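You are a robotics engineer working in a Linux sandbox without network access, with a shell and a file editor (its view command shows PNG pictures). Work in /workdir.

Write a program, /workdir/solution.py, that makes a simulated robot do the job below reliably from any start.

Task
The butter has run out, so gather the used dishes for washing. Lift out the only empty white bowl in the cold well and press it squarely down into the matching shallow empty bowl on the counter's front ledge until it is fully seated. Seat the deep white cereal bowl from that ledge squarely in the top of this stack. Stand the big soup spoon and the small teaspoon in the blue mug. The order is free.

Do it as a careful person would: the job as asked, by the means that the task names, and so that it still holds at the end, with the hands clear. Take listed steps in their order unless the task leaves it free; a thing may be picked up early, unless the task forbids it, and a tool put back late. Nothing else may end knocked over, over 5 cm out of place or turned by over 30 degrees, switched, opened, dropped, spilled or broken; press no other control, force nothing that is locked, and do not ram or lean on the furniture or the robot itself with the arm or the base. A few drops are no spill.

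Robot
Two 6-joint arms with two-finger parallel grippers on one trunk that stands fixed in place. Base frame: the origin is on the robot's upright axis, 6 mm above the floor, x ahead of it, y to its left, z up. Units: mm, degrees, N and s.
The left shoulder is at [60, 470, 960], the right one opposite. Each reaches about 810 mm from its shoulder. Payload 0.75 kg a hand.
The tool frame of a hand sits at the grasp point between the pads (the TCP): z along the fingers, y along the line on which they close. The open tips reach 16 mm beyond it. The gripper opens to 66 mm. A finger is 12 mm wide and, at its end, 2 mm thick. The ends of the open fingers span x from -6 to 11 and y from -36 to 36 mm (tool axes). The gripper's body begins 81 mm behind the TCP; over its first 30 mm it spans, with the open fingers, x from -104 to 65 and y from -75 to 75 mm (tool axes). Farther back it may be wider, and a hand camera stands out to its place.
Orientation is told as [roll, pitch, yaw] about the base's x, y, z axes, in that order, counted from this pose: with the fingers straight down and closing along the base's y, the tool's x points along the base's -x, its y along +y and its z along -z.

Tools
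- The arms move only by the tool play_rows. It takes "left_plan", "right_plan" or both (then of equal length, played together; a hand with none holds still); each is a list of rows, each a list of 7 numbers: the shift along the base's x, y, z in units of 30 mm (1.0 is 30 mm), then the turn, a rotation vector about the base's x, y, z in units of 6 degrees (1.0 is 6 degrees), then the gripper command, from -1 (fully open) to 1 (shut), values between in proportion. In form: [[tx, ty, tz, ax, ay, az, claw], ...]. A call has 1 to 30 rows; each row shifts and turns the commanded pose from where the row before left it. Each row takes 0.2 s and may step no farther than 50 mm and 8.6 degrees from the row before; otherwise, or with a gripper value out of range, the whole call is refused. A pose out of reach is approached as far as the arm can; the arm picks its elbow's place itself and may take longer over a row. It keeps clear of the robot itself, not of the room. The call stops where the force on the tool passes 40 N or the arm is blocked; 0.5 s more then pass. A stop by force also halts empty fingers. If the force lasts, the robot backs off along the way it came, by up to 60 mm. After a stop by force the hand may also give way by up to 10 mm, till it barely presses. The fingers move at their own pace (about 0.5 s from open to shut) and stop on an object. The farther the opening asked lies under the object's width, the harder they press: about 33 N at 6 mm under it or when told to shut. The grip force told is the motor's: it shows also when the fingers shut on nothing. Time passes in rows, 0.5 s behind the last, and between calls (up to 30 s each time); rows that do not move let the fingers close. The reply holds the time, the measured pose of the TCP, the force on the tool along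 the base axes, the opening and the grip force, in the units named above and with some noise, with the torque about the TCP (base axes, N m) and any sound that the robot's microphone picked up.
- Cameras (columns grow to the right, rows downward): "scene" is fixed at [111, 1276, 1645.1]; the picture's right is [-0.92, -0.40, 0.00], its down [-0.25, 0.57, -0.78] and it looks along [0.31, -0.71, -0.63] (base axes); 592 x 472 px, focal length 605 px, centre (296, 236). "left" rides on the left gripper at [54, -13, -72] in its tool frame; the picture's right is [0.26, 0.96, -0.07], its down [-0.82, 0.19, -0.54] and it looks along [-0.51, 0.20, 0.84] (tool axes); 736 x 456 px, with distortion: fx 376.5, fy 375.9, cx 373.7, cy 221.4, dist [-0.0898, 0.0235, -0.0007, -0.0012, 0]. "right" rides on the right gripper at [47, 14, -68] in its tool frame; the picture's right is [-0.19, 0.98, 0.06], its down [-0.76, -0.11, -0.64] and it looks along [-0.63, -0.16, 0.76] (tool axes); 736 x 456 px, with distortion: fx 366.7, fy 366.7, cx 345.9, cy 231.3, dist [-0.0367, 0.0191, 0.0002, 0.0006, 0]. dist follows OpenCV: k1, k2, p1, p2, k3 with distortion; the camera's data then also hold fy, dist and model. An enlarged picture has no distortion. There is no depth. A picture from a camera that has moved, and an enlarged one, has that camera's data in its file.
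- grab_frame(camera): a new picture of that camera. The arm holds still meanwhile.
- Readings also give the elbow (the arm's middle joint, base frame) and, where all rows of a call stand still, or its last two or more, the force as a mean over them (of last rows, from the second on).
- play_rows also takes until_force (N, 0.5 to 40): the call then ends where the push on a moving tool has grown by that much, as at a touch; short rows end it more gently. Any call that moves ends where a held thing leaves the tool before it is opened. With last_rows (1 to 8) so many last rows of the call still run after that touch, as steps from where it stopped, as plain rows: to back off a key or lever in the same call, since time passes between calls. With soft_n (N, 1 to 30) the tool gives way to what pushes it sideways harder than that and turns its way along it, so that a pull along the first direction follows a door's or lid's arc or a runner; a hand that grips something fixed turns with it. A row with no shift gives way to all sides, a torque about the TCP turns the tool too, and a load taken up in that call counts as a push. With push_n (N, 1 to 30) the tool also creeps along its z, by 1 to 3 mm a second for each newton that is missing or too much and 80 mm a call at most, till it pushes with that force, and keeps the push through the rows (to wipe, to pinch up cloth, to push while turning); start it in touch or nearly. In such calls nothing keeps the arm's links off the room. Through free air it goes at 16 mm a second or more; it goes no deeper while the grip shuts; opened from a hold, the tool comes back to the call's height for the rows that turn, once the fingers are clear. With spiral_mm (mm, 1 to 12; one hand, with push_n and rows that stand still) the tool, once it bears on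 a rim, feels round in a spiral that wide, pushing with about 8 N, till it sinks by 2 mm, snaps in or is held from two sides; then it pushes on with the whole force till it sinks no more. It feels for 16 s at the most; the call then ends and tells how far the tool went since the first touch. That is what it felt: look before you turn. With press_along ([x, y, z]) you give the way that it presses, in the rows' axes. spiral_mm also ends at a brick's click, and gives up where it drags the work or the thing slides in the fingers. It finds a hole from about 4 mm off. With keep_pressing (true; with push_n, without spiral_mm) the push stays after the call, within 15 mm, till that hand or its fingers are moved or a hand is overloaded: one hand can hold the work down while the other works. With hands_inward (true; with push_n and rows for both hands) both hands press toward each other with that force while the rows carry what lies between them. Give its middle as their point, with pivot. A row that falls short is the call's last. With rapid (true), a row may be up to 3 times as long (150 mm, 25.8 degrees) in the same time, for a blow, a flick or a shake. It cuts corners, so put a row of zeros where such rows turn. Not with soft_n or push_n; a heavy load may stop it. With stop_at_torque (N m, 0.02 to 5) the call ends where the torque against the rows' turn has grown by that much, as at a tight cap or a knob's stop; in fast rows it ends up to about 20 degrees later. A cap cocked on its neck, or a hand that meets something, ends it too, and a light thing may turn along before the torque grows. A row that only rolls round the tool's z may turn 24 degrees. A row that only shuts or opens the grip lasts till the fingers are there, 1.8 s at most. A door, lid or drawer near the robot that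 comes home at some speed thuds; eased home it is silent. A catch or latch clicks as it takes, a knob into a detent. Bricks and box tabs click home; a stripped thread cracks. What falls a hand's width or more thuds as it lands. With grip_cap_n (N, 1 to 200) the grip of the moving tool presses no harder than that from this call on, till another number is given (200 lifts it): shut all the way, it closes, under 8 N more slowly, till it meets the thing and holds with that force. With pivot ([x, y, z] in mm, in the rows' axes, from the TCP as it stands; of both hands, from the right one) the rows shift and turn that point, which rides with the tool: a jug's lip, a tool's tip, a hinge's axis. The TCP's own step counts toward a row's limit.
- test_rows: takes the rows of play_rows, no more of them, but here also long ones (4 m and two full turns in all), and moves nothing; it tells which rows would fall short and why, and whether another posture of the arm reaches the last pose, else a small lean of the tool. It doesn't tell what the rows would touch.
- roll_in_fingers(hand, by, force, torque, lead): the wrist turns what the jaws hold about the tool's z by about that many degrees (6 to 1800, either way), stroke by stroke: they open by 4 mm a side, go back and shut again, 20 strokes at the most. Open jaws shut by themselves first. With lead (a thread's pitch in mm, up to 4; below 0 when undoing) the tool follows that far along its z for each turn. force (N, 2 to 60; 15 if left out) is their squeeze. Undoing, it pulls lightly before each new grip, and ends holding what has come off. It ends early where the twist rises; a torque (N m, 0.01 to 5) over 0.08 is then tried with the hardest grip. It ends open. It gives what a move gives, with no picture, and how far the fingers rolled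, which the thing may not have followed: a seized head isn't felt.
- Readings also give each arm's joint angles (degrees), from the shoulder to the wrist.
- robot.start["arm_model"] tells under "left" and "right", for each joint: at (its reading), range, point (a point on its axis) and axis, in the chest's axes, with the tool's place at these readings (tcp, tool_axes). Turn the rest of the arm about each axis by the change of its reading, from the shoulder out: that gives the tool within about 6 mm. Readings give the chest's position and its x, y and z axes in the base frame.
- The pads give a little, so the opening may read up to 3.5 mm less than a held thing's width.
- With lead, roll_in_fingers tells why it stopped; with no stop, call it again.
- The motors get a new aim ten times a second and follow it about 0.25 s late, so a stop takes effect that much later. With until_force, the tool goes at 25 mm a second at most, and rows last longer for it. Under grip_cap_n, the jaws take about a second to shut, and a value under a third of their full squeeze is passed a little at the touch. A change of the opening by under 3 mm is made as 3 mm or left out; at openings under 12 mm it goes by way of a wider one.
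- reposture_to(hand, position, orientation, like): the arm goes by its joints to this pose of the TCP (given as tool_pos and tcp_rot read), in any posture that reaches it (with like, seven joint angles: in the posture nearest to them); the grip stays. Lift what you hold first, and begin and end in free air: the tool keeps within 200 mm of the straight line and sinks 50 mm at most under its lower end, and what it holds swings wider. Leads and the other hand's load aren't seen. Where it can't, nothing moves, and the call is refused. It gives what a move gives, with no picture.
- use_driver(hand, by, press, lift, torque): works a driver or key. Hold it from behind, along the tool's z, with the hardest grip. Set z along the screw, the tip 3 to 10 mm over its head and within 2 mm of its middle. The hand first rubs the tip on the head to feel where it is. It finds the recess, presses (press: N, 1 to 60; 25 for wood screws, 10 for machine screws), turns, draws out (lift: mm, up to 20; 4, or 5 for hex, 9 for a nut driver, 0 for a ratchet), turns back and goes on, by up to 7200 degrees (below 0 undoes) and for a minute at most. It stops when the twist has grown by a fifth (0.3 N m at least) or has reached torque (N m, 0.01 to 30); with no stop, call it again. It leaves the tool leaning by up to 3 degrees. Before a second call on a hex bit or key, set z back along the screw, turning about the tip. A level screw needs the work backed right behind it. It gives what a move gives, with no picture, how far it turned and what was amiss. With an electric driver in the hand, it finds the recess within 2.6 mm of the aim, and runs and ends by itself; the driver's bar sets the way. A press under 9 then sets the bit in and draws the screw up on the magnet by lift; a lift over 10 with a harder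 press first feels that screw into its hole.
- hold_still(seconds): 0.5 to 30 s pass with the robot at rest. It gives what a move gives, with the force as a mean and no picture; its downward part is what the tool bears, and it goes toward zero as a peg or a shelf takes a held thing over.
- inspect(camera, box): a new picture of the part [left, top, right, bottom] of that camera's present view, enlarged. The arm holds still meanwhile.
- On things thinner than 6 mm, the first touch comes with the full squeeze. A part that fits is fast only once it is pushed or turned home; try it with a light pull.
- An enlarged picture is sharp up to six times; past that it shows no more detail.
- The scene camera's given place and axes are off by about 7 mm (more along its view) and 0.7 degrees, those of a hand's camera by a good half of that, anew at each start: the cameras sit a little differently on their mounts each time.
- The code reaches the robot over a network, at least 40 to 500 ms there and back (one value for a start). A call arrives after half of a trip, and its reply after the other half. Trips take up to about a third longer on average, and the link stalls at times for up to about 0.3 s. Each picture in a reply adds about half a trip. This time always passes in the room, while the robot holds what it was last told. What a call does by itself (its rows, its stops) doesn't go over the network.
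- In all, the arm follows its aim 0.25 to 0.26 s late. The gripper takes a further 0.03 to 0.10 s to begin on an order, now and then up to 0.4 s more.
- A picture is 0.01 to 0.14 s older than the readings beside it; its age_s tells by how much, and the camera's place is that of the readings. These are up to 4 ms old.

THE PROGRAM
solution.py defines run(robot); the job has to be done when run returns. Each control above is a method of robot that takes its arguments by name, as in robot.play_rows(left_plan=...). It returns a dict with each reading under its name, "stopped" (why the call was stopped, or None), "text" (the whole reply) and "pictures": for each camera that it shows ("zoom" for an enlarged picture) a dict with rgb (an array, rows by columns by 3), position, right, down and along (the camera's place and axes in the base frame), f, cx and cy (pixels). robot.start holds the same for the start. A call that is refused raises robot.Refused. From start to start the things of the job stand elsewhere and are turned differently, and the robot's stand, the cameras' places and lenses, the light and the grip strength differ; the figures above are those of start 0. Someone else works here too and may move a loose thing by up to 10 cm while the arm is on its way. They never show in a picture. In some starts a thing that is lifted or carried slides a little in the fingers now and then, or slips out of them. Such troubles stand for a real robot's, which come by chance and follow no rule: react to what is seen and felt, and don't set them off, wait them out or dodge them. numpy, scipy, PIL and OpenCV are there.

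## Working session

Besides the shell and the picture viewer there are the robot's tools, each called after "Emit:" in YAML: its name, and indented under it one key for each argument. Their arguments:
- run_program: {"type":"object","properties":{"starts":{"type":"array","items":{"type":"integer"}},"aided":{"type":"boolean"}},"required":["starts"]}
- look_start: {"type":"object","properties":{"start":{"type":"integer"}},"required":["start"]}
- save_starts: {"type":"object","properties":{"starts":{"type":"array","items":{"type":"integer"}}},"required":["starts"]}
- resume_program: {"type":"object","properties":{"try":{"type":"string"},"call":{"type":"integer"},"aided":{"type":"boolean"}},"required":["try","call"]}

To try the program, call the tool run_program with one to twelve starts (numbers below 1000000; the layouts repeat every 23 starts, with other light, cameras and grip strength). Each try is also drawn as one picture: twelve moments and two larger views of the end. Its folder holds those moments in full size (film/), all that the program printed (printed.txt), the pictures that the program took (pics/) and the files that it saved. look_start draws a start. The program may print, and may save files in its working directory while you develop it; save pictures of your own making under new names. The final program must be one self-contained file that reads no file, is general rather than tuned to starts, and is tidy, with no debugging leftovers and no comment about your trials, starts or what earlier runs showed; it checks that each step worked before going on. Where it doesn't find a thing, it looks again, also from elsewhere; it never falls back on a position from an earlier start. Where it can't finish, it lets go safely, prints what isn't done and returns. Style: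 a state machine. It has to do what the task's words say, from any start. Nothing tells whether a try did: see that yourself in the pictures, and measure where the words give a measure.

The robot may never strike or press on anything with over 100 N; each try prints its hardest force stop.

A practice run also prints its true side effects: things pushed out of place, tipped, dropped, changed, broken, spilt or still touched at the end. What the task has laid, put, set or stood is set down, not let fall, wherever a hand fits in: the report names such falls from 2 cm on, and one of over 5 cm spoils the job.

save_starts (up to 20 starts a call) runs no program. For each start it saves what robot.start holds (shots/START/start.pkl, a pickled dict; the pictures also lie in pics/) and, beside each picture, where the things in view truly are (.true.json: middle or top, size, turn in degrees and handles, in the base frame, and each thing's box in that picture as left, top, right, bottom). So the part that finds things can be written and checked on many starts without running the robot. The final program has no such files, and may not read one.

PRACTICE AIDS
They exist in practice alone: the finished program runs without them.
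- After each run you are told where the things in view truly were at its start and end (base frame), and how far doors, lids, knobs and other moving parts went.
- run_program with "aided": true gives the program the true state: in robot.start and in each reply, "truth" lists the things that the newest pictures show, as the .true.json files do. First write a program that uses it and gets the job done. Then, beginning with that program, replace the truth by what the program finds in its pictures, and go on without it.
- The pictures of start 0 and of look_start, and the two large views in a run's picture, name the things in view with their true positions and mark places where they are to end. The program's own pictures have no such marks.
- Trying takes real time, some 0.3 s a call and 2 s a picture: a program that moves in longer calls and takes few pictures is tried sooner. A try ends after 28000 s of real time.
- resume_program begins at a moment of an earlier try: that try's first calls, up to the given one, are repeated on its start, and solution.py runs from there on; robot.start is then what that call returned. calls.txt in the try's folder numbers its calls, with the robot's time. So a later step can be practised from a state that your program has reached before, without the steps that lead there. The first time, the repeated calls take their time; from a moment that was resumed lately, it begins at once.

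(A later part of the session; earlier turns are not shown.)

Emit:
resume_program:
  try: "028_start77"
  call: 33

```text
start 77: the program ran to its end; ended at 43 s after 2 calls; force stops 0; side effects: butter bowl is still touched; picture: runs/029_start77/film.png
truly, at the start (base frame, mm): butter bowl middle [707.0, 335.0, 781.0], turned -89.0 degrees; spare bowl top [506.0, 290.0, 896.0], turned -90.0 degrees; cereal bowl middle [536.0, 475.0, 924.0], turned -101.0 degrees; butter bowl top [707.0, 335.0, 762.0], turned -89.0 degrees; soup spoon middle [517.0, -135.0, 899.0], turned 77.0 degrees; teaspoon middle [379.0, 11.0, 897.0], turned -81.0 degrees; spare bowl middle [506.0, 290.0, 915.0], turned -90.0 degrees; mug middle [539.0, 134.0, 937.0], turned -105.0 degrees; cold well thermostat middle [344.0, 539.0, 780.0], turned to -25.0 degrees (shut -75.0, open 75.0); kitchen scale tare button middle [640.0, -454.0, 909.0], slid to -0.0 (shut 0.0, open 2.0); foil lid middle [678.0, 213.0, 815.0], its own corners [[659.0, 234.0, 809.0], [662.0, 189.0, 806.0], [698.0, 193.0, 822.0], [693.0, 236.0, 824.0]], 100% lying open; foil lid middle [678.0, 183.0, 822.0], its own corners [[653.0, 184.0, 806.0], [668.0, 166.0, 846.0], [702.0, 183.0, 837.0], [687.0, 199.0, 799.0]], 64% lying open; cream cheese portion middle [682.0, 214.0, 808.0], turned -84.0 degrees; glass cupboard drawer middle [498.0, -518.0, 770.0], slid to 0.0 (shut 0.0, open 475.0); foil lid middle [655.0, 142.0, 817.0], its own corners [[627.0, 140.0, 819.0], [663.0, 114.0, 827.0], [684.0, 145.0, 816.0], [648.0, 169.0, 809.0]], 100% lying open
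truly, at the end (base frame, mm): butter bowl middle [729.0, 342.0, 789.0], turned -64.0 degrees; spare bowl top [506.0, 290.0, 896.0], turned -90.0 degrees; cereal bowl middle [536.0, 475.0, 924.0], turned -101.0 degrees; butter bowl top [724.0, 345.0, 771.0], turned -64.0 degrees; soup spoon middle [517.0, -135.0, 899.0], turned 77.0 degrees; teaspoon middle [379.0, 11.0, 897.0], turned -81.0 degrees; serving fork middle [692.0, 483.0, 774.0], turned -110.0 degrees; ham slice middle [743.0, 508.0, 761.0], its own corners [[699.0, 487.0, 757.0], [727.0, 452.0, 758.0], [795.0, 483.0, 759.0], [788.0, 528.0, 759.0]], 76% lying open; butter platter middle [719.0, 261.0, 762.0], turned -94.0 degrees; foil lid middle [869.0, 367.0, 786.0], its own corners [[852.0, 393.0, 786.0], [847.0, 342.0, 787.0], [885.0, 342.0, 786.0], [888.0, 391.0, 786.0]], 100% lying open; herb quark tub middle [869.0, 367.0, 771.0], turned -93.0 degrees; foil lid middle [863.0, 311.0, 786.0], its own corners [[847.0, 336.0, 786.0], [841.0, 286.0, 787.0], [879.0, 285.0, 786.0], [882.0, 334.0, 786.0]], 100% lying open; herb quark tub middle [863.0, 311.0, 771.0], turned -94.0 degrees; cream cheese portion middle [682.0, 214.0, 808.0], turned -84.0 degrees; foil lid middle [678.0, 213.0, 815.0], its own corners [[659.0, 234.0, 809.0], [662.0, 189.0, 806.0], [698.0, 193.0, 822.0], [693.0, 236.0, 824.0]], 100% lying open; cream cheese portion middle [728.0, 208.0, 802.0], turned -44.0 degrees
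truly, parts that move: cold well thermostat turns from -75 (shut) to 75 (open) degrees: -25 at the start, -25 to -25 on the way, -25 at the end; kitchen scale tare button slides from 0 (shut) to 2 (open) mm: -0 at the start, -0 to -0 on the way, -0 at the end; glass cupboard drawer slides from 0 (shut) to 475 (open) mm: 0 at the start, 0 to 0 on the way, 0 at the end
```

```bash
cd /workdir && cp solution.py dev/last_experiment.py && cp solution_025.py solution.py && md5sum solution.py && wc -l solution.py && ls && ls src && cat runs/029_start77/out.txt | head -50; diff -r src src_024
```

```text
d28078befa7dff7ab3d3763eed0717b4  solution.py
2066 solution.py
__pycache__
build.sh
dev
pics
runs
shots
solution.py
solution_025.py
src
src_012
src_015
src_016
src_019
src_022
src_024
start0
view
a_geometry.py
b_pictures.py
c_vessels.py
d_spoons.py
e_world.py
f_arm.py
g_room.py
h_plans.py
i_job.py
z_dev.py
start p [712.8 402.6 823.9] sh 64.4 bend 18.6 ikbend 18.9 wr 68.1 F [-3.6 -0.3 -4.8] 6 t 41.8 
time: 41.8
left_tool_pos: [712.8, 402.6, 823.9]
left_tcp_rot: [-12.5, -13.2, 28.2]
left_force: [-3.6, -0.3, -4.8]
left_moment: [-0.3, -0.43, -0.01]
left_finger_gap: 4.3
left_grasp_force: 27.6
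left_joint angles: [4.9, 64.4, 0.0, 29.8, 3.7, 68.1, 30.7]
left_elbow: [354.9, 445.0, 1036.0]
right_tool_pos: [299.9, -469.7, 1157.7]
right_tcp_rot: [0.1, 0.5, 0.1]
right_force: [-1.7, 0.1, -1.1]
right_moment: [-0.02, 0.05, 0.04]
right_finger_gap: 66.0
right_grasp_force: 0.1
right_joint angles: [0.0, -19.3, 0.0, 90.9, 0.1, 108.9, -0.1]
right_elbow: [16.8, -470.0, 1263.1]
left joints allow a turn about the tool's z of: [200.0, -140.0]
chest position: [0.1, 0.0, 959.9]
chest axes: [[1.0, 0.0, 0.0], [0.0, 1.0, 0.0], [0.0, 0.0, 1.0]]
['stopped', 'text', 'time', 'left_tool_pos', 'left_tcp_rot', 'left_force', 'left_moment', 'left_finger_gap', 'left_grasp_force', 'left_joint angles', 'left_elbow', 'right_tool_pos', 'right_tcp_rot', 'right_force', 'right_moment', 'right_finger_gap', 'right_grasp_force', 'right_joint angles', 'right_elbow', "left joints allow a turn about the tool's z of", 'chest position', 'chest axes', 'pictures', 'arm_model']
span 597.9047889970825 max 605.8429253075523
every row is in reach
time: 42.8
left_tool_pos: [712.5, 402.4, 824.3]
left_tcp_rot: [-12.5, -13.1, 28.3]
left_force: [1.6, 0.2, 1.5]
left_moment: [-0.11, 0.18, -0.06]
left_finger_gap: 4.3
left_grasp_force: 26.8
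left_joint angles: [4.8, 64.4, 0.0, 29.7, 3.8, 68.3, 30.8]
left_elbow: [354.9, 445.0, 1036.0]
right_tool_pos: [300.0, -469.7, 1157.7]
right_tcp_rot: [0.1, 0.5, 0.1]
right_force: [-0.5, 0.6, -0.9]
right_moment: [0.0, 0.06, -0.02]
right_finger_gap: 66.0
right_grasp_force: 0.1
right_joint angles: [0.0, -19.3, 0.0, 90.9, 0.1, 108.9, -0.1]
right_elbow: [16.8, -470.0, 1263.1]
left joints allow a turn about the tool's z of: [200.0, -140.0]
chest position: [0.0, 0.0, 959.9]
chest axes: [[1.0, 0.0, 0.0001], [0.0, 1.0, 0.0], [-0.0001, 0.0, 1.0]]
stopped in row 1 (left hand): the force on the tool changed by as much as was asked; the commanded pose now lies on the row's line, as far along as the tool got
stop p [712.5 402.4 824.3] sh 64.4 bend 18.5 ikbend 18.9 wr 68.3 F [1.6 0.2 1.5] 2 t 42.8 stopped in row 1 (
diff -r src/f_arm.py src_024/f_arm.py
6,7d5
< # Steps of shoulder and elbow that bend the elbow by ten degrees and end at the same height.
< HOP = [(-1.5, -1), (-2.5, -0.5), (-2.5, -0.5), (0.7, 3), (0.4, 5), (0.4, 4)]
42a41
>         self.stopped = None  # why the last move was cut short; the next one is then slower
114c113,114
<             if reply["stopped"]:
---
>             self.stopped = reply["stopped"]
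>             if self.stopped:
119,121c119,121
<             if reply["stopped"]:
<                 return reply["stopped"]
<         return None
---
>             if self.stopped:
>                 break
>         return self.stopped
131a132
>             count *= 3 if self.stopped else 1
141c142
<         """Poses on the straight way to goal, `step` apart."""
---
>         """Goes straight to a pose, by `step` a row. Returns why it stopped, or None."""
144,161c145
<         return [start.towards(goal, (k + 1) / count) for k in range(count)]
< 
<     def unstrained(self, poses):
<         """Nearly the same way, but without a stretched elbow bending while the shoulder rises.
< 
<         The frictions of the two would add up to a force reading that stops the arm. So the elbow lags
<         behind, and catches up in hops: both joints go up, then both go down.
<         """
<         way, straight = [self.pose], self.kinematics.crank
<         for pose in poses:
<             before, joints = self.joints_at(way[-1]), self.joints_at(pose)
<             lag = joints[2] - max(before[2] - 0.6, straight + 10)
<             if lag < 0 or before[2] > straight + 40 or joints[1] > before[1]:
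<                 lag = 0
<             for shoulder, elbow in np.cumsum([(lag / 2, -lag)] + HOP * int(lag / 10), 0):
<                 moved = self.pose_at(joints + [0, shoulder, elbow, 0, 0, 0])
<                 way.append(Pose(moved.p + (pose.R - moved.R)[:, 2] * self.kinematics.hand, pose.R))
<         return way[1:]
---
>         return self.play([start.towards(goal, (k + 1) / count) for k in range(count)])
168c152
<                 stopped = self.play(self.line(self.raised(goal, height), 20))
---
>                 stopped = self.line(self.raised(goal, height), 20)
193c177
<                 if not self.play(self.unstrained(self.line(self.raised(start, height), 12))):
---
>                 if not self.line(self.raised(start, height), 12):
201c185
<         self.play(self.line(self.pose.shifted(UP * up - self.pose.R[:, 2] * back), 6))
---
>         self.line(self.pose.shifted(UP * up - self.pose.R[:, 2] * back), 6)
273c257
<             if not self.play(self.unstrained(poses) if stops or len(self.load) else poses, rest=1):
---
>             if not self.play(poses, rest=1):
diff -r src/z_dev.py src_024/z_dev.py
113,114d112
<     if ONLY_BUTTER:
<         for k in (Dev.job.room.cereal,*Dev.job.room.spoons): del Dev.job.todo[k]
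116d113
< ONLY_BUTTER=True
```

Emit:
run_program:
  starts: [112,113,114,115,116,117,118,119,120,121,122]

```text
start 112: the program ran to its end; ended at 323 s after 183 calls; force stops 11, the hardest at 40 N; side effects: none; picture: runs/030_start112/film.png
truly, at the start (base frame, mm): butter bowl middle [608.0, 589.0, 799.0], turned -89.0 degrees; spare bowl top [404.0, 543.0, 914.0], turned -87.0 degrees; cereal bowl middle [410.0, 727.0, 942.0], turned 173.0 degrees; butter bowl top [608.0, 589.0, 780.0], turned -89.0 degrees; soup spoon middle [319.0, 357.0, 917.0], turned 73.0 degrees; mug top [442.0, 331.0, 915.0], turned -108.0 degrees; teaspoon middle [339.0, 189.0, 915.0], turned -95.0 degrees; mug middle [436.0, 314.0, 955.0], turned -108.0 degrees; spare bowl middle [404.0, 543.0, 933.0], turned -87.0 degrees; foil lid middle [572.0, 394.0, 835.0], its own corners [[544.0, 387.0, 837.0], [584.0, 366.0, 844.0], [600.0, 400.0, 834.0], [561.0, 419.0, 827.0]], 100% lying open; cream cheese portion middle [572.0, 391.0, 827.0], turned -26.0 degrees; foil lid middle [588.0, 437.0, 839.0], its own corners [[564.0, 434.0, 824.0], [581.0, 419.0, 864.0], [613.0, 441.0, 855.0], [595.0, 454.0, 817.0]], 64% lying open; cream cheese portion middle [592.0, 431.0, 835.0], turned -38.0 degrees; foil lid middle [585.0, 467.0, 833.0], its own corners [[563.0, 485.0, 827.0], [572.0, 440.0, 824.0], [607.0, 450.0, 840.0], [596.0, 492.0, 842.0]], 100% lying open; foil lid middle [601.0, 399.0, 836.0], its own corners [[592.0, 383.0, 858.0], [612.0, 423.0, 852.0], [611.0, 415.0, 814.0], [591.0, 377.0, 821.0]], 21% lying open; cream cheese portion middle [609.0, 395.0, 836.0], turned 62.0 degrees
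truly, at the end (base frame, mm): butter bowl middle [399.0, 542.0, 942.0], turned -50.0 degrees; cereal bowl middle [399.0, 543.0, 958.0], turned 137.0 degrees; soup spoon middle [430.0, 296.0, 999.0], turned 67.0 degrees; mug top [442.0, 331.0, 915.0], turned -108.0 degrees; teaspoon middle [458.0, 348.0, 980.0], turned -146.0 degrees; spare bowl middle [399.0, 544.0, 933.0], turned -88.0 degrees; mug middle [436.0, 314.0, 955.0], turned -108.0 degrees; tumbler middle [574.0, -659.0, 957.0], turned -85.0 degrees; mug middle [651.0, -492.0, 955.0], turned -105.0 degrees; foil lid middle [572.0, 394.0, 835.0], its own corners [[544.0, 387.0, 837.0], [584.0, 366.0, 844.0], [600.0, 400.0, 834.0], [561.0, 419.0, 827.0]], 100% lying open; foil lid middle [585.0, 467.0, 833.0], its own corners [[563.0, 485.0, 827.0], [572.0, 440.0, 824.0], [607.0, 450.0, 840.0], [596.0, 492.0, 842.0]], 100% lying open; cream cheese portion middle [572.0, 391.0, 827.0], turned -26.0 degrees; cream cheese portion middle [592.0, 431.0, 835.0], turned -39.0 degrees; kitchen scale tare button middle [586.0, -228.0, 927.0], slid to -0.0 (shut 0.0, open 2.0); cream cheese portion middle [609.0, 395.0, 836.0], turned 62.0 degrees
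truly, parts that move: kitchen scale tare button slides from 0 (shut) to 2 (open) mm: -0 at the start, -0 to -0 on the way, -0 at the end
All done.

start 113: the program ran to its end; ended at 414 s after 268 calls; force stops 17, the hardest at 40 N; side effects: none; picture: runs/030_start113/film.png
truly, at the start (base frame, mm): butter bowl middle [619.0, 634.0, 787.0], turned -83.0 degrees; spare bowl top [440.0, 592.0, 902.0], turned -178.0 degrees; cereal bowl middle [363.0, 778.0, 930.0], turned -104.0 degrees; butter bowl top [619.0, 634.0, 768.0], turned -83.0 degrees; soup spoon middle [354.0, 454.0, 906.0], turned -170.0 degrees; teaspoon middle [527.0, 214.0, 903.0], turned 86.0 degrees; mug middle [443.0, 373.0, 944.0], turned -65.0 degrees; spare bowl middle [440.0, 592.0, 921.0], turned -178.0 degrees; tumbler middle [613.0, -610.0, 941.0], turned -84.0 degrees; mug middle [685.0, -441.0, 944.0], turned -104.0 degrees
truly, at the end (base frame, mm): butter bowl middle [439.0, 596.0, 930.0], turned -11.0 degrees; spare bowl top [439.0, 596.0, 902.0], turned -171.0 degrees; cereal bowl middle [440.0, 596.0, 945.0], turned -9.0 degrees; butter bowl top [439.0, 596.0, 911.0], turned -11.0 degrees; soup spoon middle [446.0, 416.0, 979.0], turned -120.0 degrees; teaspoon middle [459.0, 399.0, 970.0], turned -164.0 degrees; mug middle [443.0, 373.0, 944.0], turned -65.0 degrees; spare bowl middle [439.0, 596.0, 921.0], turned -171.0 degrees; tumbler middle [613.0, -610.0, 941.0], turned -84.0 degrees; foil lid middle [581.0, 443.0, 823.0], its own corners [[553.0, 436.0, 825.0], [593.0, 416.0, 832.0], [608.0, 451.0, 822.0], [569.0, 469.0, 816.0]], 100% lying open; cream cheese portion middle [581.0, 441.0, 815.0], turned -24.0 degrees; mug middle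 [685.0, -441.0, 944.0], turned -104.0 degrees; foil lid middle [595.0, 488.0, 827.0], its own corners [[571.0, 485.0, 811.0], [587.0, 470.0, 851.0], [619.0, 491.0, 843.0], [603.0, 505.0, 805.0]], 62% lying open
truly, parts that move: cold well thermostat turns from -75 (shut) to 75 (open) degrees: -25 at the start, -25 to -25 on the way, -25 at the end; cooling switch turns from -10 (shut) to 10 (open) degrees: 10 at the start, 10 to 10 on the way, 10 at the end
Setback: the fingers don't get over the butter bowl's rim
All done.

start 114: the program ran to its end; ended at 347 s after 219 calls; force stops 1, the hardest at 40 N; side effects: none; picture: runs/030_start114/film.png
truly, at the start (base frame, mm): butter bowl middle [695.0, 240.0, 787.0], turned -90.0 degrees; spare bowl top [518.0, 205.0, 902.0], turned -78.0 degrees; cereal bowl middle [526.0, 396.0, 930.0], turned -175.0 degrees; butter bowl top [695.0, 240.0, 768.0], turned -90.0 degrees; soup spoon middle [361.0, 84.0, 905.0], turned -92.0 degrees; teaspoon middle [357.0, -138.0, 903.0], turned -82.0 degrees; spare bowl middle [518.0, 205.0, 921.0], turned -78.0 degrees; kitchen scale tare button middle [608.0, -481.0, 915.0], slid to -0.0 (shut 0.0, open 2.0); cold well thermostat middle [324.0, 439.0, 786.0], turned to -25.0 degrees (shut -75.0, open 75.0)
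truly, at the end (base frame, mm): butter bowl middle [507.0, 207.0, 929.0], turned -35.0 degrees; cereal bowl middle [507.0, 207.0, 945.0], turned 152.0 degrees; butter bowl top [507.0, 207.0, 911.0], turned -35.0 degrees; soup spoon middle [481.0, -85.0, 978.0], turned -101.0 degrees; teaspoon middle [504.0, -106.0, 970.0], turned 177.0 degrees; spare bowl middle [507.0, 207.0, 921.0], turned -75.0 degrees
truly, parts that move: kitchen scale tare button slides from 0 (shut) to 2 (open) mm: -0 at the start, -0 to -0 on the way, -0 at the end; cold well thermostat turns from -75 (shut) to 75 (open) degrees: -25 at the start, -25 to -25 on the way, -25 at the end; cooling switch turns from -10 (shut) to 10 (open) degrees: 10 at the start, 10 to 10 on the way, 10 at the end; canopy light switch turns from -10 (shut) to 10 (open) degrees: 10 at the start, 10 to 10 on the way, 10 at the end; fridge thermostat turns from -75 (shut) to 75 (open) degrees: -25 at the start, -25 to -25 on the way, -25 at the end
All done.

start 115: the program ran to its end; ended at 397 s after 228 calls; force stops 0; side effects: none; picture: runs/030_start115/film.png
truly, at the start (base frame, mm): butter bowl middle [557.0, 789.0, 785.0], turned -49.0 degrees; spare bowl top [418.0, 620.0, 900.0], turned -54.0 degrees; cereal bowl middle [319.0, 795.0, 928.0], turned 67.0 degrees; butter bowl top [557.0, 789.0, 766.0], turned -49.0 degrees; soup spoon middle [385.0, 460.0, 903.0], turned 122.0 degrees; teaspoon middle [684.0, 271.0, 901.0], turned 113.0 degrees; mug middle [523.0, 513.0, 941.0], turned -17.0 degrees; spare bowl middle [418.0, 620.0, 919.0], turned -54.0 degrees; fridge switch middle [425.0, 352.0, 786.0], turned to 10.0 degrees (shut -10.0, open 10.0); fridge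 thermostat middle [474.0, 282.0, 784.0], turned to -25.0 degrees (shut -75.0, open 75.0)
truly, at the end (base frame, mm): butter bowl middle [414.0, 621.0, 927.0], turned -14.0 degrees; spare bowl top [414.0, 621.0, 900.0], turned -54.0 degrees; cereal bowl middle [414.0, 622.0, 943.0], turned -69.0 degrees; butter bowl top [414.0, 621.0, 908.0], turned -14.0 degrees; soup spoon middle [533.0, 498.0, 981.0], turned 157.0 degrees; mug top [506.0, 519.0, 901.0], turned -17.0 degrees; teaspoon middle [518.0, 543.0, 968.0], turned -122.0 degrees; spare bowl middle [414.0, 621.0, 919.0], turned -54.0 degrees; mug middle [523.0, 513.0, 941.0], turned -17.0 degrees
truly, parts that move: fridge switch turns from -10 (shut) to 10 (open) degrees: 10 at the start, 10 to 10 on the way, 10 at the end; fridge thermostat turns from -75 (shut) to 75 (open) degrees: -25 at the start, -25 to -25 on the way, -25 at the end; kitchen scale tare button slides from 0 (shut) to 2 (open) mm: -0 at the start, -0 to -0 on the way, -0 at the end; cold well thermostat turns from -75 (shut) to 75 (open) degrees: -25 at the start, -25 to -25 on the way, -25 at the end
All done.

start 116: the program ran to its end; ended at 383 s after 243 calls; force stops 0; side effects: none; picture: runs/030_start116/film.png
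truly, at the start (base frame, mm): butter bowl middle [605.0, -307.0, 783.0], turned -96.0 degrees; spare bowl top [375.0, -329.0, 899.0], turned -101.0 degrees; cereal bowl middle [416.0, -142.0, 927.0], turned -106.0 degrees; butter bowl top [605.0, -307.0, 765.0], turned -96.0 degrees; soup spoon middle [343.0, -773.0, 902.0], turned -156.0 degrees; teaspoon middle [287.0, -593.0, 900.0], turned -133.0 degrees; side plate middle [429.0, 376.0, 933.0], turned -100.0 degrees; side plate middle [429.0, 376.0, 927.0], turned -105.0 degrees; side plate middle [429.0, 376.0, 921.0], turned -93.0 degrees; side plate middle [429.0, 376.0, 915.0], turned -93.0 degrees; side plate middle [429.0, 376.0, 909.0], turned -99.0 degrees; side plate middle [429.0, 376.0, 903.0], turned -113.0 degrees; spare bowl middle [375.0, -329.0, 917.0], turned -101.0 degrees; mug middle [401.0, -599.0, 940.0], turned 66.0 degrees; plate cupboard drawer middle [516.0, 418.0, 772.0], slid to 0.0 (shut 0.0, open 475.0); fridge switch middle [216.0, -529.0, 785.0], turned to 10.0 degrees (shut -10.0, open 10.0)
truly, at the end (base frame, mm): butter bowl middle [376.0, -332.0, 926.0], turned -97.0 degrees; spare bowl top [375.0, -332.0, 899.0], turned -97.0 degrees; cereal bowl middle [376.0, -331.0, 941.0], turned -136.0 degrees; butter bowl top [376.0, -332.0, 907.0], turned -97.0 degrees; soup spoon middle [411.0, -598.0, 972.0], turned -142.0 degrees; teaspoon middle [420.0, -614.0, 966.0], turned -180.0 degrees; side plate middle [429.0, 376.0, 933.0], turned -100.0 degrees; side plate middle [429.0, 376.0, 927.0], turned -105.0 degrees; mug middle [401.0, -599.0, 940.0], turned 66.0 degrees; side plate middle [429.0, 376.0, 921.0], turned -93.0 degrees; spare bowl middle [375.0, -332.0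, 917.0], turned -97.0 degrees; side plate middle [429.0, 376.0, 915.0], turned -93.0 degrees; side plate middle [429.0, 376.0, 909.0], turned -99.0 degrees; side plate middle [429.0, 376.0, 903.0], turned -113.0 degrees; foil lid middle [549.0, -499.0, 820.0], its own corners [[521.0, -501.0, 822.0], [556.0, -528.0, 829.0], [578.0, -497.0, 818.0], [543.0, -472.0, 812.0]], 100% lying open; foil lid middle [573.0, -458.0, 824.0], its own corners [[548.0, -457.0, 809.0], [562.0, -475.0, 848.0], [597.0, -459.0, 839.0], [582.0, -443.0, 802.0]], 66% lying open
truly, parts that move: plate cupboard drawer slides from 0 (shut) to 475 (open) mm: 0 at the start, 0 to 0 on the way, 0 at the end; fridge switch turns from -10 (shut) to 10 (open) degrees: 10 at the start, 10 to 10 on the way, 10 at the end; kitchen scale tare button slides from 0 (shut) to 2 (open) mm: -0 at the start, -0 to -0 on the way, -0 at the end; fridge thermostat turns from -75 (shut) to 75 (open) degrees: -25 at the start, -25 to -25 on the way, -25 at the end
Setback: the right hand has lost its hold
All done.

start 117: the program ran to its end; ended at 316 s after 193 calls; force stops 9, the hardest at 40 N; side effects: none; picture: runs/030_start117/film.png
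truly, at the start (base frame, mm): butter bowl middle [655.0, -315.0, 790.0], turned -93.0 degrees; spare bowl top [472.0, -337.0, 905.0], turned -93.0 degrees; cereal bowl middle [481.0, -138.0, 933.0], turned -172.0 degrees; butter bowl top [655.0, -315.0, 771.0], turned -93.0 degrees; soup spoon middle [311.0, -553.0, 909.0], turned -60.0 degrees; teaspoon middle [307.0, -750.0, 907.0], turned -141.0 degrees; mug middle [467.0, -612.0, 947.0], turned 93.0 degrees; spare bowl middle [472.0, -337.0, 924.0], turned -93.0 degrees; side plate middle [491.0, 377.0, 940.0], turned -101.0 degrees; side plate middle [490.0, 377.0, 934.0], turned -106.0 degrees; side plate middle [490.0, 377.0, 928.0], turned -95.0 degrees; side plate middle [491.0, 377.0, 922.0], turned -94.0 degrees; side plate middle [491.0, 378.0, 916.0], turned -100.0 degrees; side plate middle [490.0, 377.0, 909.0], turned -114.0 degrees; foil lid middle [590.0, -500.0, 827.0], its own corners [[561.0, -501.0, 829.0], [596.0, -529.0, 836.0], [619.0, -499.0, 825.0], [584.0, -473.0, 819.0]], 100% lying open; foil lid middle [614.0, -460.0, 831.0], its own corners [[590.0, -459.0, 816.0], [603.0, -477.0, 855.0], [639.0, -462.0, 846.0], [624.0, -445.0, 809.0]], 64% lying open
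truly, at the end (base frame, mm): butter bowl middle [470.0, -332.0, 933.0], turned -28.0 degrees; cereal bowl middle [471.0, -333.0, 948.0], turned 156.0 degrees; butter bowl top [470.0, -332.0, 914.0], turned -28.0 degrees; soup spoon middle [467.0, -653.0, 979.0], turned 94.0 degrees; teaspoon middle [473.0, -650.0, 970.0], turned 111.0 degrees; side plate middle [491.0, 377.0, 940.0], turned -101.0 degrees; side plate middle [490.0, 377.0, 934.0], turned -106.0 degrees; side plate middle [490.0, 377.0, 928.0], turned -95.0 degrees; mug middle [467.0, -612.0, 947.0], turned 93.0 degrees; side plate middle [491.0, 377.0, 922.0], turned -94.0 degrees; side plate middle [491.0, 378.0, 916.0], turned -100.0 degrees; spare bowl middle [470.0, -332.0, 924.0], turned -88.0 degrees; side plate middle [490.0, 377.0, 909.0], turned -114.0 degrees; fridge thermostat middle [240.0, -606.0, 790.0], turned to -25.0 degrees (shut -75.0, open 75.0); foil lid middle [590.0, -500.0, 827.0], its own corners [[561.0, -501.0, 829.0], [596.0, -529.0, 836.0], [619.0, -499.0, 825.0], [584.0, -473.0, 819.0]], 100% lying open; cream cheese portion middle [590.0, -502.0, 819.0], turned -37.0 degrees
truly, parts that move: kitchen scale tare button slides from 0 (shut) to 2 (open) mm: -0 at the start, -0 to -0 on the way, -0 at the end; fridge thermostat turns from -75 (shut) to 75 (open) degrees: -25 at the start, -25 to -25 on the way, -25 at the end
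All done.

start 118: the program ran to its end; ended at 411 s after 221 calls; force stops 0; side effects: none; picture: runs/030_start118/film.png
truly, at the start (base frame, mm): butter bowl middle [616.0, 367.0, 781.0], turned -91.0 degrees; spare bowl top [364.0, 311.0, 896.0], turned 88.0 degrees; cereal bowl middle [436.0, 526.0, 924.0], turned 100.0 degrees; butter bowl top [616.0, 367.0, 762.0], turned -91.0 degrees; soup spoon middle [331.0, -108.0, 900.0], turned 135.0 degrees; teaspoon middle [331.0, 143.0, 897.0], turned -155.0 degrees; spare bowl middle [364.0, 311.0, 915.0], turned 88.0 degrees; mug middle [455.0, 119.0, 938.0], turned -104.0 degrees; serving fork middle [569.0, 515.0, 774.0], turned -105.0 degrees; glass cupboard drawer middle [476.0, -500.0, 770.0], slid to 0.0 (shut 0.0, open 475.0); foil lid middle [582.0, 246.0, 816.0], its own corners [[561.0, 264.0, 809.0], [568.0, 219.0, 806.0], [603.0, 227.0, 822.0], [594.0, 270.0, 825.0]], 100% lying open; kitchen scale tare button middle [664.0, -440.0, 909.0], slid to -0.0 (shut 0.0, open 2.0); mug middle [605.0, -716.0, 938.0], turned -108.0 degrees
truly, at the end (base frame, mm): butter bowl middle [366.0, 312.0, 924.0], turned -150.0 degrees; cereal bowl middle [366.0, 311.0, 939.0], turned 135.0 degrees; soup spoon middle [482.0, 149.0, 970.0], turned -160.0 degrees; teaspoon middle [487.0, 133.0, 965.0], turned 168.0 degrees; spare bowl middle [366.0, 312.0, 915.0], turned 90.0 degrees; glass cupboard drawer middle [476.0, -500.0, 770.0], slid to 0.0 (shut 0.0, open 475.0); mug middle [455.0, 119.0, 938.0], turned -104.0 degrees; kitchen scale tare button middle [664.0, -440.0, 909.0], slid to -0.0 (shut 0.0, open 2.0)
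truly, parts that move: glass cupboard drawer slides from 0 (shut) to 475 (open) mm: 0 at the start, 0 to 0 on the way, 0 at the end; kitchen scale tare button slides from 0 (shut) to 2 (open) mm: -0 at the start, -0 to -0 on the way, -0 at the end; fridge thermostat turns from -75 (shut) to 75 (open) degrees: -25 at the start, -25 to -25 on the way, -25 at the end
All done.

start 119: the program ran to its end; ended at 384 s after 227 calls; force stops 15, the hardest at 40 N; side effects: none; picture: runs/030_start119/film.png
truly, at the start (base frame, mm): butter bowl middle [715.0, 315.0, 800.0], turned -91.0 degrees; spare bowl top [500.0, 294.0, 915.0], turned -97.0 degrees; cereal bowl middle [518.0, 474.0, 943.0], turned 100.0 degrees; butter bowl top [715.0, 315.0, 781.0], turned -91.0 degrees; soup spoon middle [368.0, 107.0, 919.0], turned 78.0 degrees; teaspoon middle [543.0, -170.0, 917.0], turned 108.0 degrees; spare bowl middle [500.0, 294.0, 934.0], turned -97.0 degrees; mug middle [525.0, 80.0, 957.0], turned 82.0 degrees; cold well thermostat middle [343.0, 527.0, 800.0], turned to -25.0 degrees (shut -75.0, open 75.0); fridge switch middle [318.0, 93.0, 802.0], turned to 10.0 degrees (shut -10.0, open 10.0); glass cupboard drawer middle [486.0, -531.0, 789.0], slid to 0.0 (shut 0.0, open 475.0); cooling switch middle [356.0, 612.0, 802.0], turned to 10.0 degrees (shut -10.0, open 10.0)
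truly, at the end (base frame, mm): butter bowl middle [492.0, 300.0, 943.0], turned -33.0 degrees; spare bowl top [492.0, 300.0, 915.0], turned -93.0 degrees; cereal bowl middle [492.0, 300.0, 958.0], turned 85.0 degrees; butter bowl top [492.0, 300.0, 924.0], turned -33.0 degrees; soup spoon middle [533.0, 33.0, 994.0], turned 122.0 degrees; mug top [523.0, 62.0, 916.0], turned 83.0 degrees; teaspoon middle [540.0, 84.0, 984.0], turned -122.0 degrees; spare bowl middle [492.0, 300.0, 934.0], turned -93.0 degrees; glass cupboard drawer middle [486.0, -531.0, 789.0], slid to 0.0 (shut 0.0, open 475.0)
truly, parts that move: cold well thermostat turns from -75 (shut) to 75 (open) degrees: -25 at the start, -25 to -25 on the way, -25 at the end; fridge switch turns from -10 (shut) to 10 (open) degrees: 10 at the start, 10 to 10 on the way, 10 at the end; glass cupboard drawer slides from 0 (shut) to 475 (open) mm: 0 at the start, 0 to 0 on the way, 0 at the end; cooling switch turns from -10 (shut) to 10 (open) degrees: 10 at the start, 10 to 10 on the way, 10 at the end; kitchen scale tare button slides from 0 (shut) to 2 (open) mm: -0 at the start, -0 to -0 on the way, -0 at the end
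All done.

start 120: the program ran to its end; ended at 378 s after 187 calls; force stops 2, the hardest at 40 N; side effects: none; picture: runs/030_start120/film.png
truly, at the start (base frame, mm): butter bowl middle [709.0, 299.0, 784.0], turned -91.0 degrees; spare bowl top [496.0, 231.0, 899.0], turned -85.0 degrees; cereal bowl middle [478.0, 411.0, 927.0], turned 97.0 degrees; butter bowl top [709.0, 299.0, 765.0], turned -91.0 degrees; soup spoon middle [447.0, -198.0, 902.0], turned -95.0 degrees; teaspoon middle [409.0, -19.0, 900.0], turned 128.0 degrees; spare bowl middle [496.0, 231.0, 918.0], turned -85.0 degrees; cold well thermostat middle [300.0, 450.0, 783.0], turned to -25.0 degrees (shut -75.0, open 75.0); mug middle [577.0, 18.0, 940.0], turned 57.0 degrees; cooling switch middle [301.0, 536.0, 785.0], turned to 10.0 degrees (shut -10.0, open 10.0); fridge switch middle [344.0, 18.0, 785.0], turned to 10.0 degrees (shut -10.0, open 10.0); kitchen scale tare button middle [659.0, -438.0, 912.0], slid to -0.0 (shut 0.0, open 2.0); foil lid middle [679.0, 178.0, 818.0], its own corners [[657.0, 195.0, 812.0], [667.0, 151.0, 809.0], [701.0, 160.0, 825.0], [691.0, 203.0, 827.0]], 100% lying open
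truly, at the end (base frame, mm): butter bowl middle [490.0, 232.0, 928.0], turned -37.0 degrees; spare bowl top [490.0, 233.0, 899.0], turned -85.0 degrees; cereal bowl middle [490.0, 232.0, 944.0], turned 62.0 degrees; butter bowl top [490.0, 232.0, 909.0], turned -37.0 degrees; soup spoon middle [579.0, 34.0, 980.0], turned -120.0 degrees; teaspoon middle [596.0, 0.0, 968.0], turned 149.0 degrees; spare bowl middle [490.0, 233.0, 918.0], turned -85.0 degrees
truly, parts that move: cold well thermostat turns from -75 (shut) to 75 (open) degrees: -25 at the start, -25 to -25 on the way, -25 at the end; cooling switch turns from -10 (shut) to 10 (open) degrees: 10 at the start, 10 to 10 on the way, 10 at the end; fridge switch turns from -10 (shut) to 10 (open) degrees: 10 at the start, 10 to 10 on the way, 10 at the end; kitchen scale tare button slides from 0 (shut) to 2 (open) mm: -0 at the start, -0 to -0 on the way, -0 at the end; fridge thermostat turns from -75 (shut) to 75 (open) degrees: -25 at the start, -25 to -25 on the way, -25 at the end
All done.

start 121: the program ran to its end; ended at 299 s after 189 calls; force stops 1, the hardest at 40 N; side effects: none; picture: runs/030_start121/film.png
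truly, at the start (base frame, mm): butter bowl middle [630.0, -377.0, 781.0], turned -93.0 degrees; spare bowl top [450.0, -391.0, 896.0], turned 177.0 degrees; cereal bowl middle [454.0, -211.0, 924.0], turned 170.0 degrees; butter bowl top [630.0, -377.0, 762.0], turned -93.0 degrees; soup spoon middle [299.0, -456.0, 899.0], turned 79.0 degrees; mug top [412.0, -619.0, 897.0], turned -40.0 degrees; teaspoon middle [378.0, -808.0, 897.0], turned 0.0 degrees; spare bowl middle [450.0, -391.0, 915.0], turned 177.0 degrees; side plate middle [396.0, 255.0, 931.0], turned -127.0 degrees; side plate middle [397.0, 255.0, 925.0], turned -132.0 degrees; side plate middle [396.0, 255.0, 919.0], turned -120.0 degrees; side plate middle [397.0, 255.0, 912.0], turned -120.0 degrees; side plate middle [397.0, 255.0, 906.0], turned -126.0 degrees; side plate middle [396.0, 255.0, 900.0], turned -140.0 degrees; mug middle [426.0, -630.0, 938.0], turned -40.0 degrees
truly, at the end (base frame, mm): butter bowl middle [446.0, -389.0, 925.0], turned -35.0 degrees; spare bowl top [445.0, -389.0, 896.0], turned 177.0 degrees; cereal bowl middle [446.0, -389.0, 941.0], turned 140.0 degrees; butter bowl top [446.0, -389.0, 907.0], turned -35.0 degrees; soup spoon middle [435.0, -647.0, 981.0], turned 148.0 degrees; teaspoon middle [426.0, -596.0, 964.0], turned -128.0 degrees; mug middle [426.0, -630.0, 938.0], turned -40.0 degrees; spare bowl middle [445.0, -389.0, 915.0], turned 177.0 degrees; side plate middle [396.0, 255.0, 931.0], turned -127.0 degrees; side plate middle [397.0, 255.0, 925.0], turned -132.0 degrees; side plate middle [396.0, 255.0, 919.0], turned -120.0 degrees; side plate middle [397.0, 255.0, 912.0], turned -120.0 degrees; side plate middle [397.0, 255.0, 906.0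], turned -126.0 degrees; side plate middle [396.0, 255.0, 900.0], turned -140.0 degrees; fridge thermostat middle [222.0, -683.0, 780.0], turned to -25.0 degrees (shut -75.0, open 75.0); foil lid middle [570.0, -568.0, 816.0], its own corners [[542.0, -571.0, 820.0], [579.0, -598.0, 822.0], [599.0, -565.0, 813.0], [563.0, -541.0, 812.0]], 100% lying open
truly, parts that move: kitchen scale tare button slides from 0 (shut) to 2 (open) mm: -0 at the start, -0 to -0 on the way, -0 at the end; fridge thermostat turns from -75 (shut) to 75 (open) degrees: -25 at the start, -25 to -25 on the way, -25 at the end
All done.

start 122: the program ran to its end; ended at 391 s after 224 calls; force stops 4, the hardest at 40 N; side effects: none; picture: runs/030_start122/film.png
truly, at the start (base frame, mm): butter bowl middle [617.0, -295.0, 798.0], turned -94.0 degrees; spare bowl top [460.0, -340.0, 913.0], turned -15.0 degrees; cereal bowl middle [456.0, -135.0, 941.0], turned -128.0 degrees; butter bowl top [617.0, -295.0, 779.0], turned -94.0 degrees; soup spoon middle [256.0, -448.0, 917.0], turned 93.0 degrees; teaspoon middle [353.0, -819.0, 914.0], turned 141.0 degrees; side plate middle [443.0, 364.0, 948.0], turned -156.0 degrees; mug middle [418.0, -534.0, 955.0], turned -74.0 degrees; side plate middle [443.0, 365.0, 942.0], turned -161.0 degrees; side plate middle [443.0, 364.0, 936.0], turned -150.0 degrees; side plate middle [443.0, 364.0, 930.0], turned -149.0 degrees; side plate middle [444.0, 364.0, 924.0], turned -155.0 degrees; side plate middle [443.0, 365.0, 917.0], turned -169.0 degrees; spare bowl middle [460.0, -340.0, 932.0], turned -15.0 degrees; side plate middle [675.0, 477.0, 917.0], turned -94.0 degrees; foil lid middle [561.0, -489.0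, 835.0], its own corners [[532.0, -491.0, 837.0], [568.0, -518.0, 844.0], [590.0, -486.0, 833.0], [554.0, -462.0, 827.0]], 100% lying open
truly, at the end (base frame, mm): butter bowl middle [461.0, -343.0, 941.0], turned -95.0 degrees; spare bowl top [461.0, -343.0, 913.0], turned -15.0 degrees; cereal bowl middle [460.0, -343.0, 956.0], turned -175.0 degrees; butter bowl top [461.0, -343.0, 922.0], turned -95.0 degrees; soup spoon middle [427.0, -552.0, 1000.0], turned 117.0 degrees; teaspoon middle [423.0, -493.0, 981.0], turned -109.0 degrees; mug middle [418.0, -534.0, 955.0], turned -74.0 degrees; side plate middle [443.0, 364.0, 948.0], turned -156.0 degrees; side plate middle [443.0, 365.0, 942.0], turned -161.0 degrees; side plate middle [443.0, 364.0, 936.0], turned -150.0 degrees; side plate middle [443.0, 364.0, 930.0], turned -149.0 degrees; side plate middle [444.0, 364.0, 924.0], turned -155.0 degrees; side plate middle [443.0, 365.0, 917.0], turned -169.0 degrees; spare bowl middle [461.0, -343.0, 932.0], turned -15.0 degrees; foil lid middle [561.0, -489.0, 835.0], its own corners [[532.0, -491.0, 837.0], [568.0, -518.0, 844.0], [590.0, -486.0, 833.0], [554.0, -462.0, 827.0]], 100% lying open; foil lid middle [583.0, -448.0, 839.0], its own corners [[559.0, -447.0, 824.0], [573.0, -465.0, 863.0], [608.0, -448.0, 854.0], [593.0, -432.0, 817.0]], 64% lying open
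truly, parts that move: plate cupboard drawer slides from 0 (shut) to 475 (open) mm: 0 at the start, 0 to 0 on the way, 0 at the end; kitchen scale tare button slides from 0 (shut) to 2 (open) mm: -0 at the start, -0 to -0 on the way, -0 at the end; fridge thermostat turns from -75 (shut) to 75 (open) degrees: -25 at the start, -25 to -25 on the way, -25 at the end; fridge switch turns from -10 (shut) to 10 (open) degrees: 10 at the start, 10 to 10 on the way, 10 at the end
Setback: the cereal bowl is not seen where it was
Setback: the right hand has lost its hold
All done.
```

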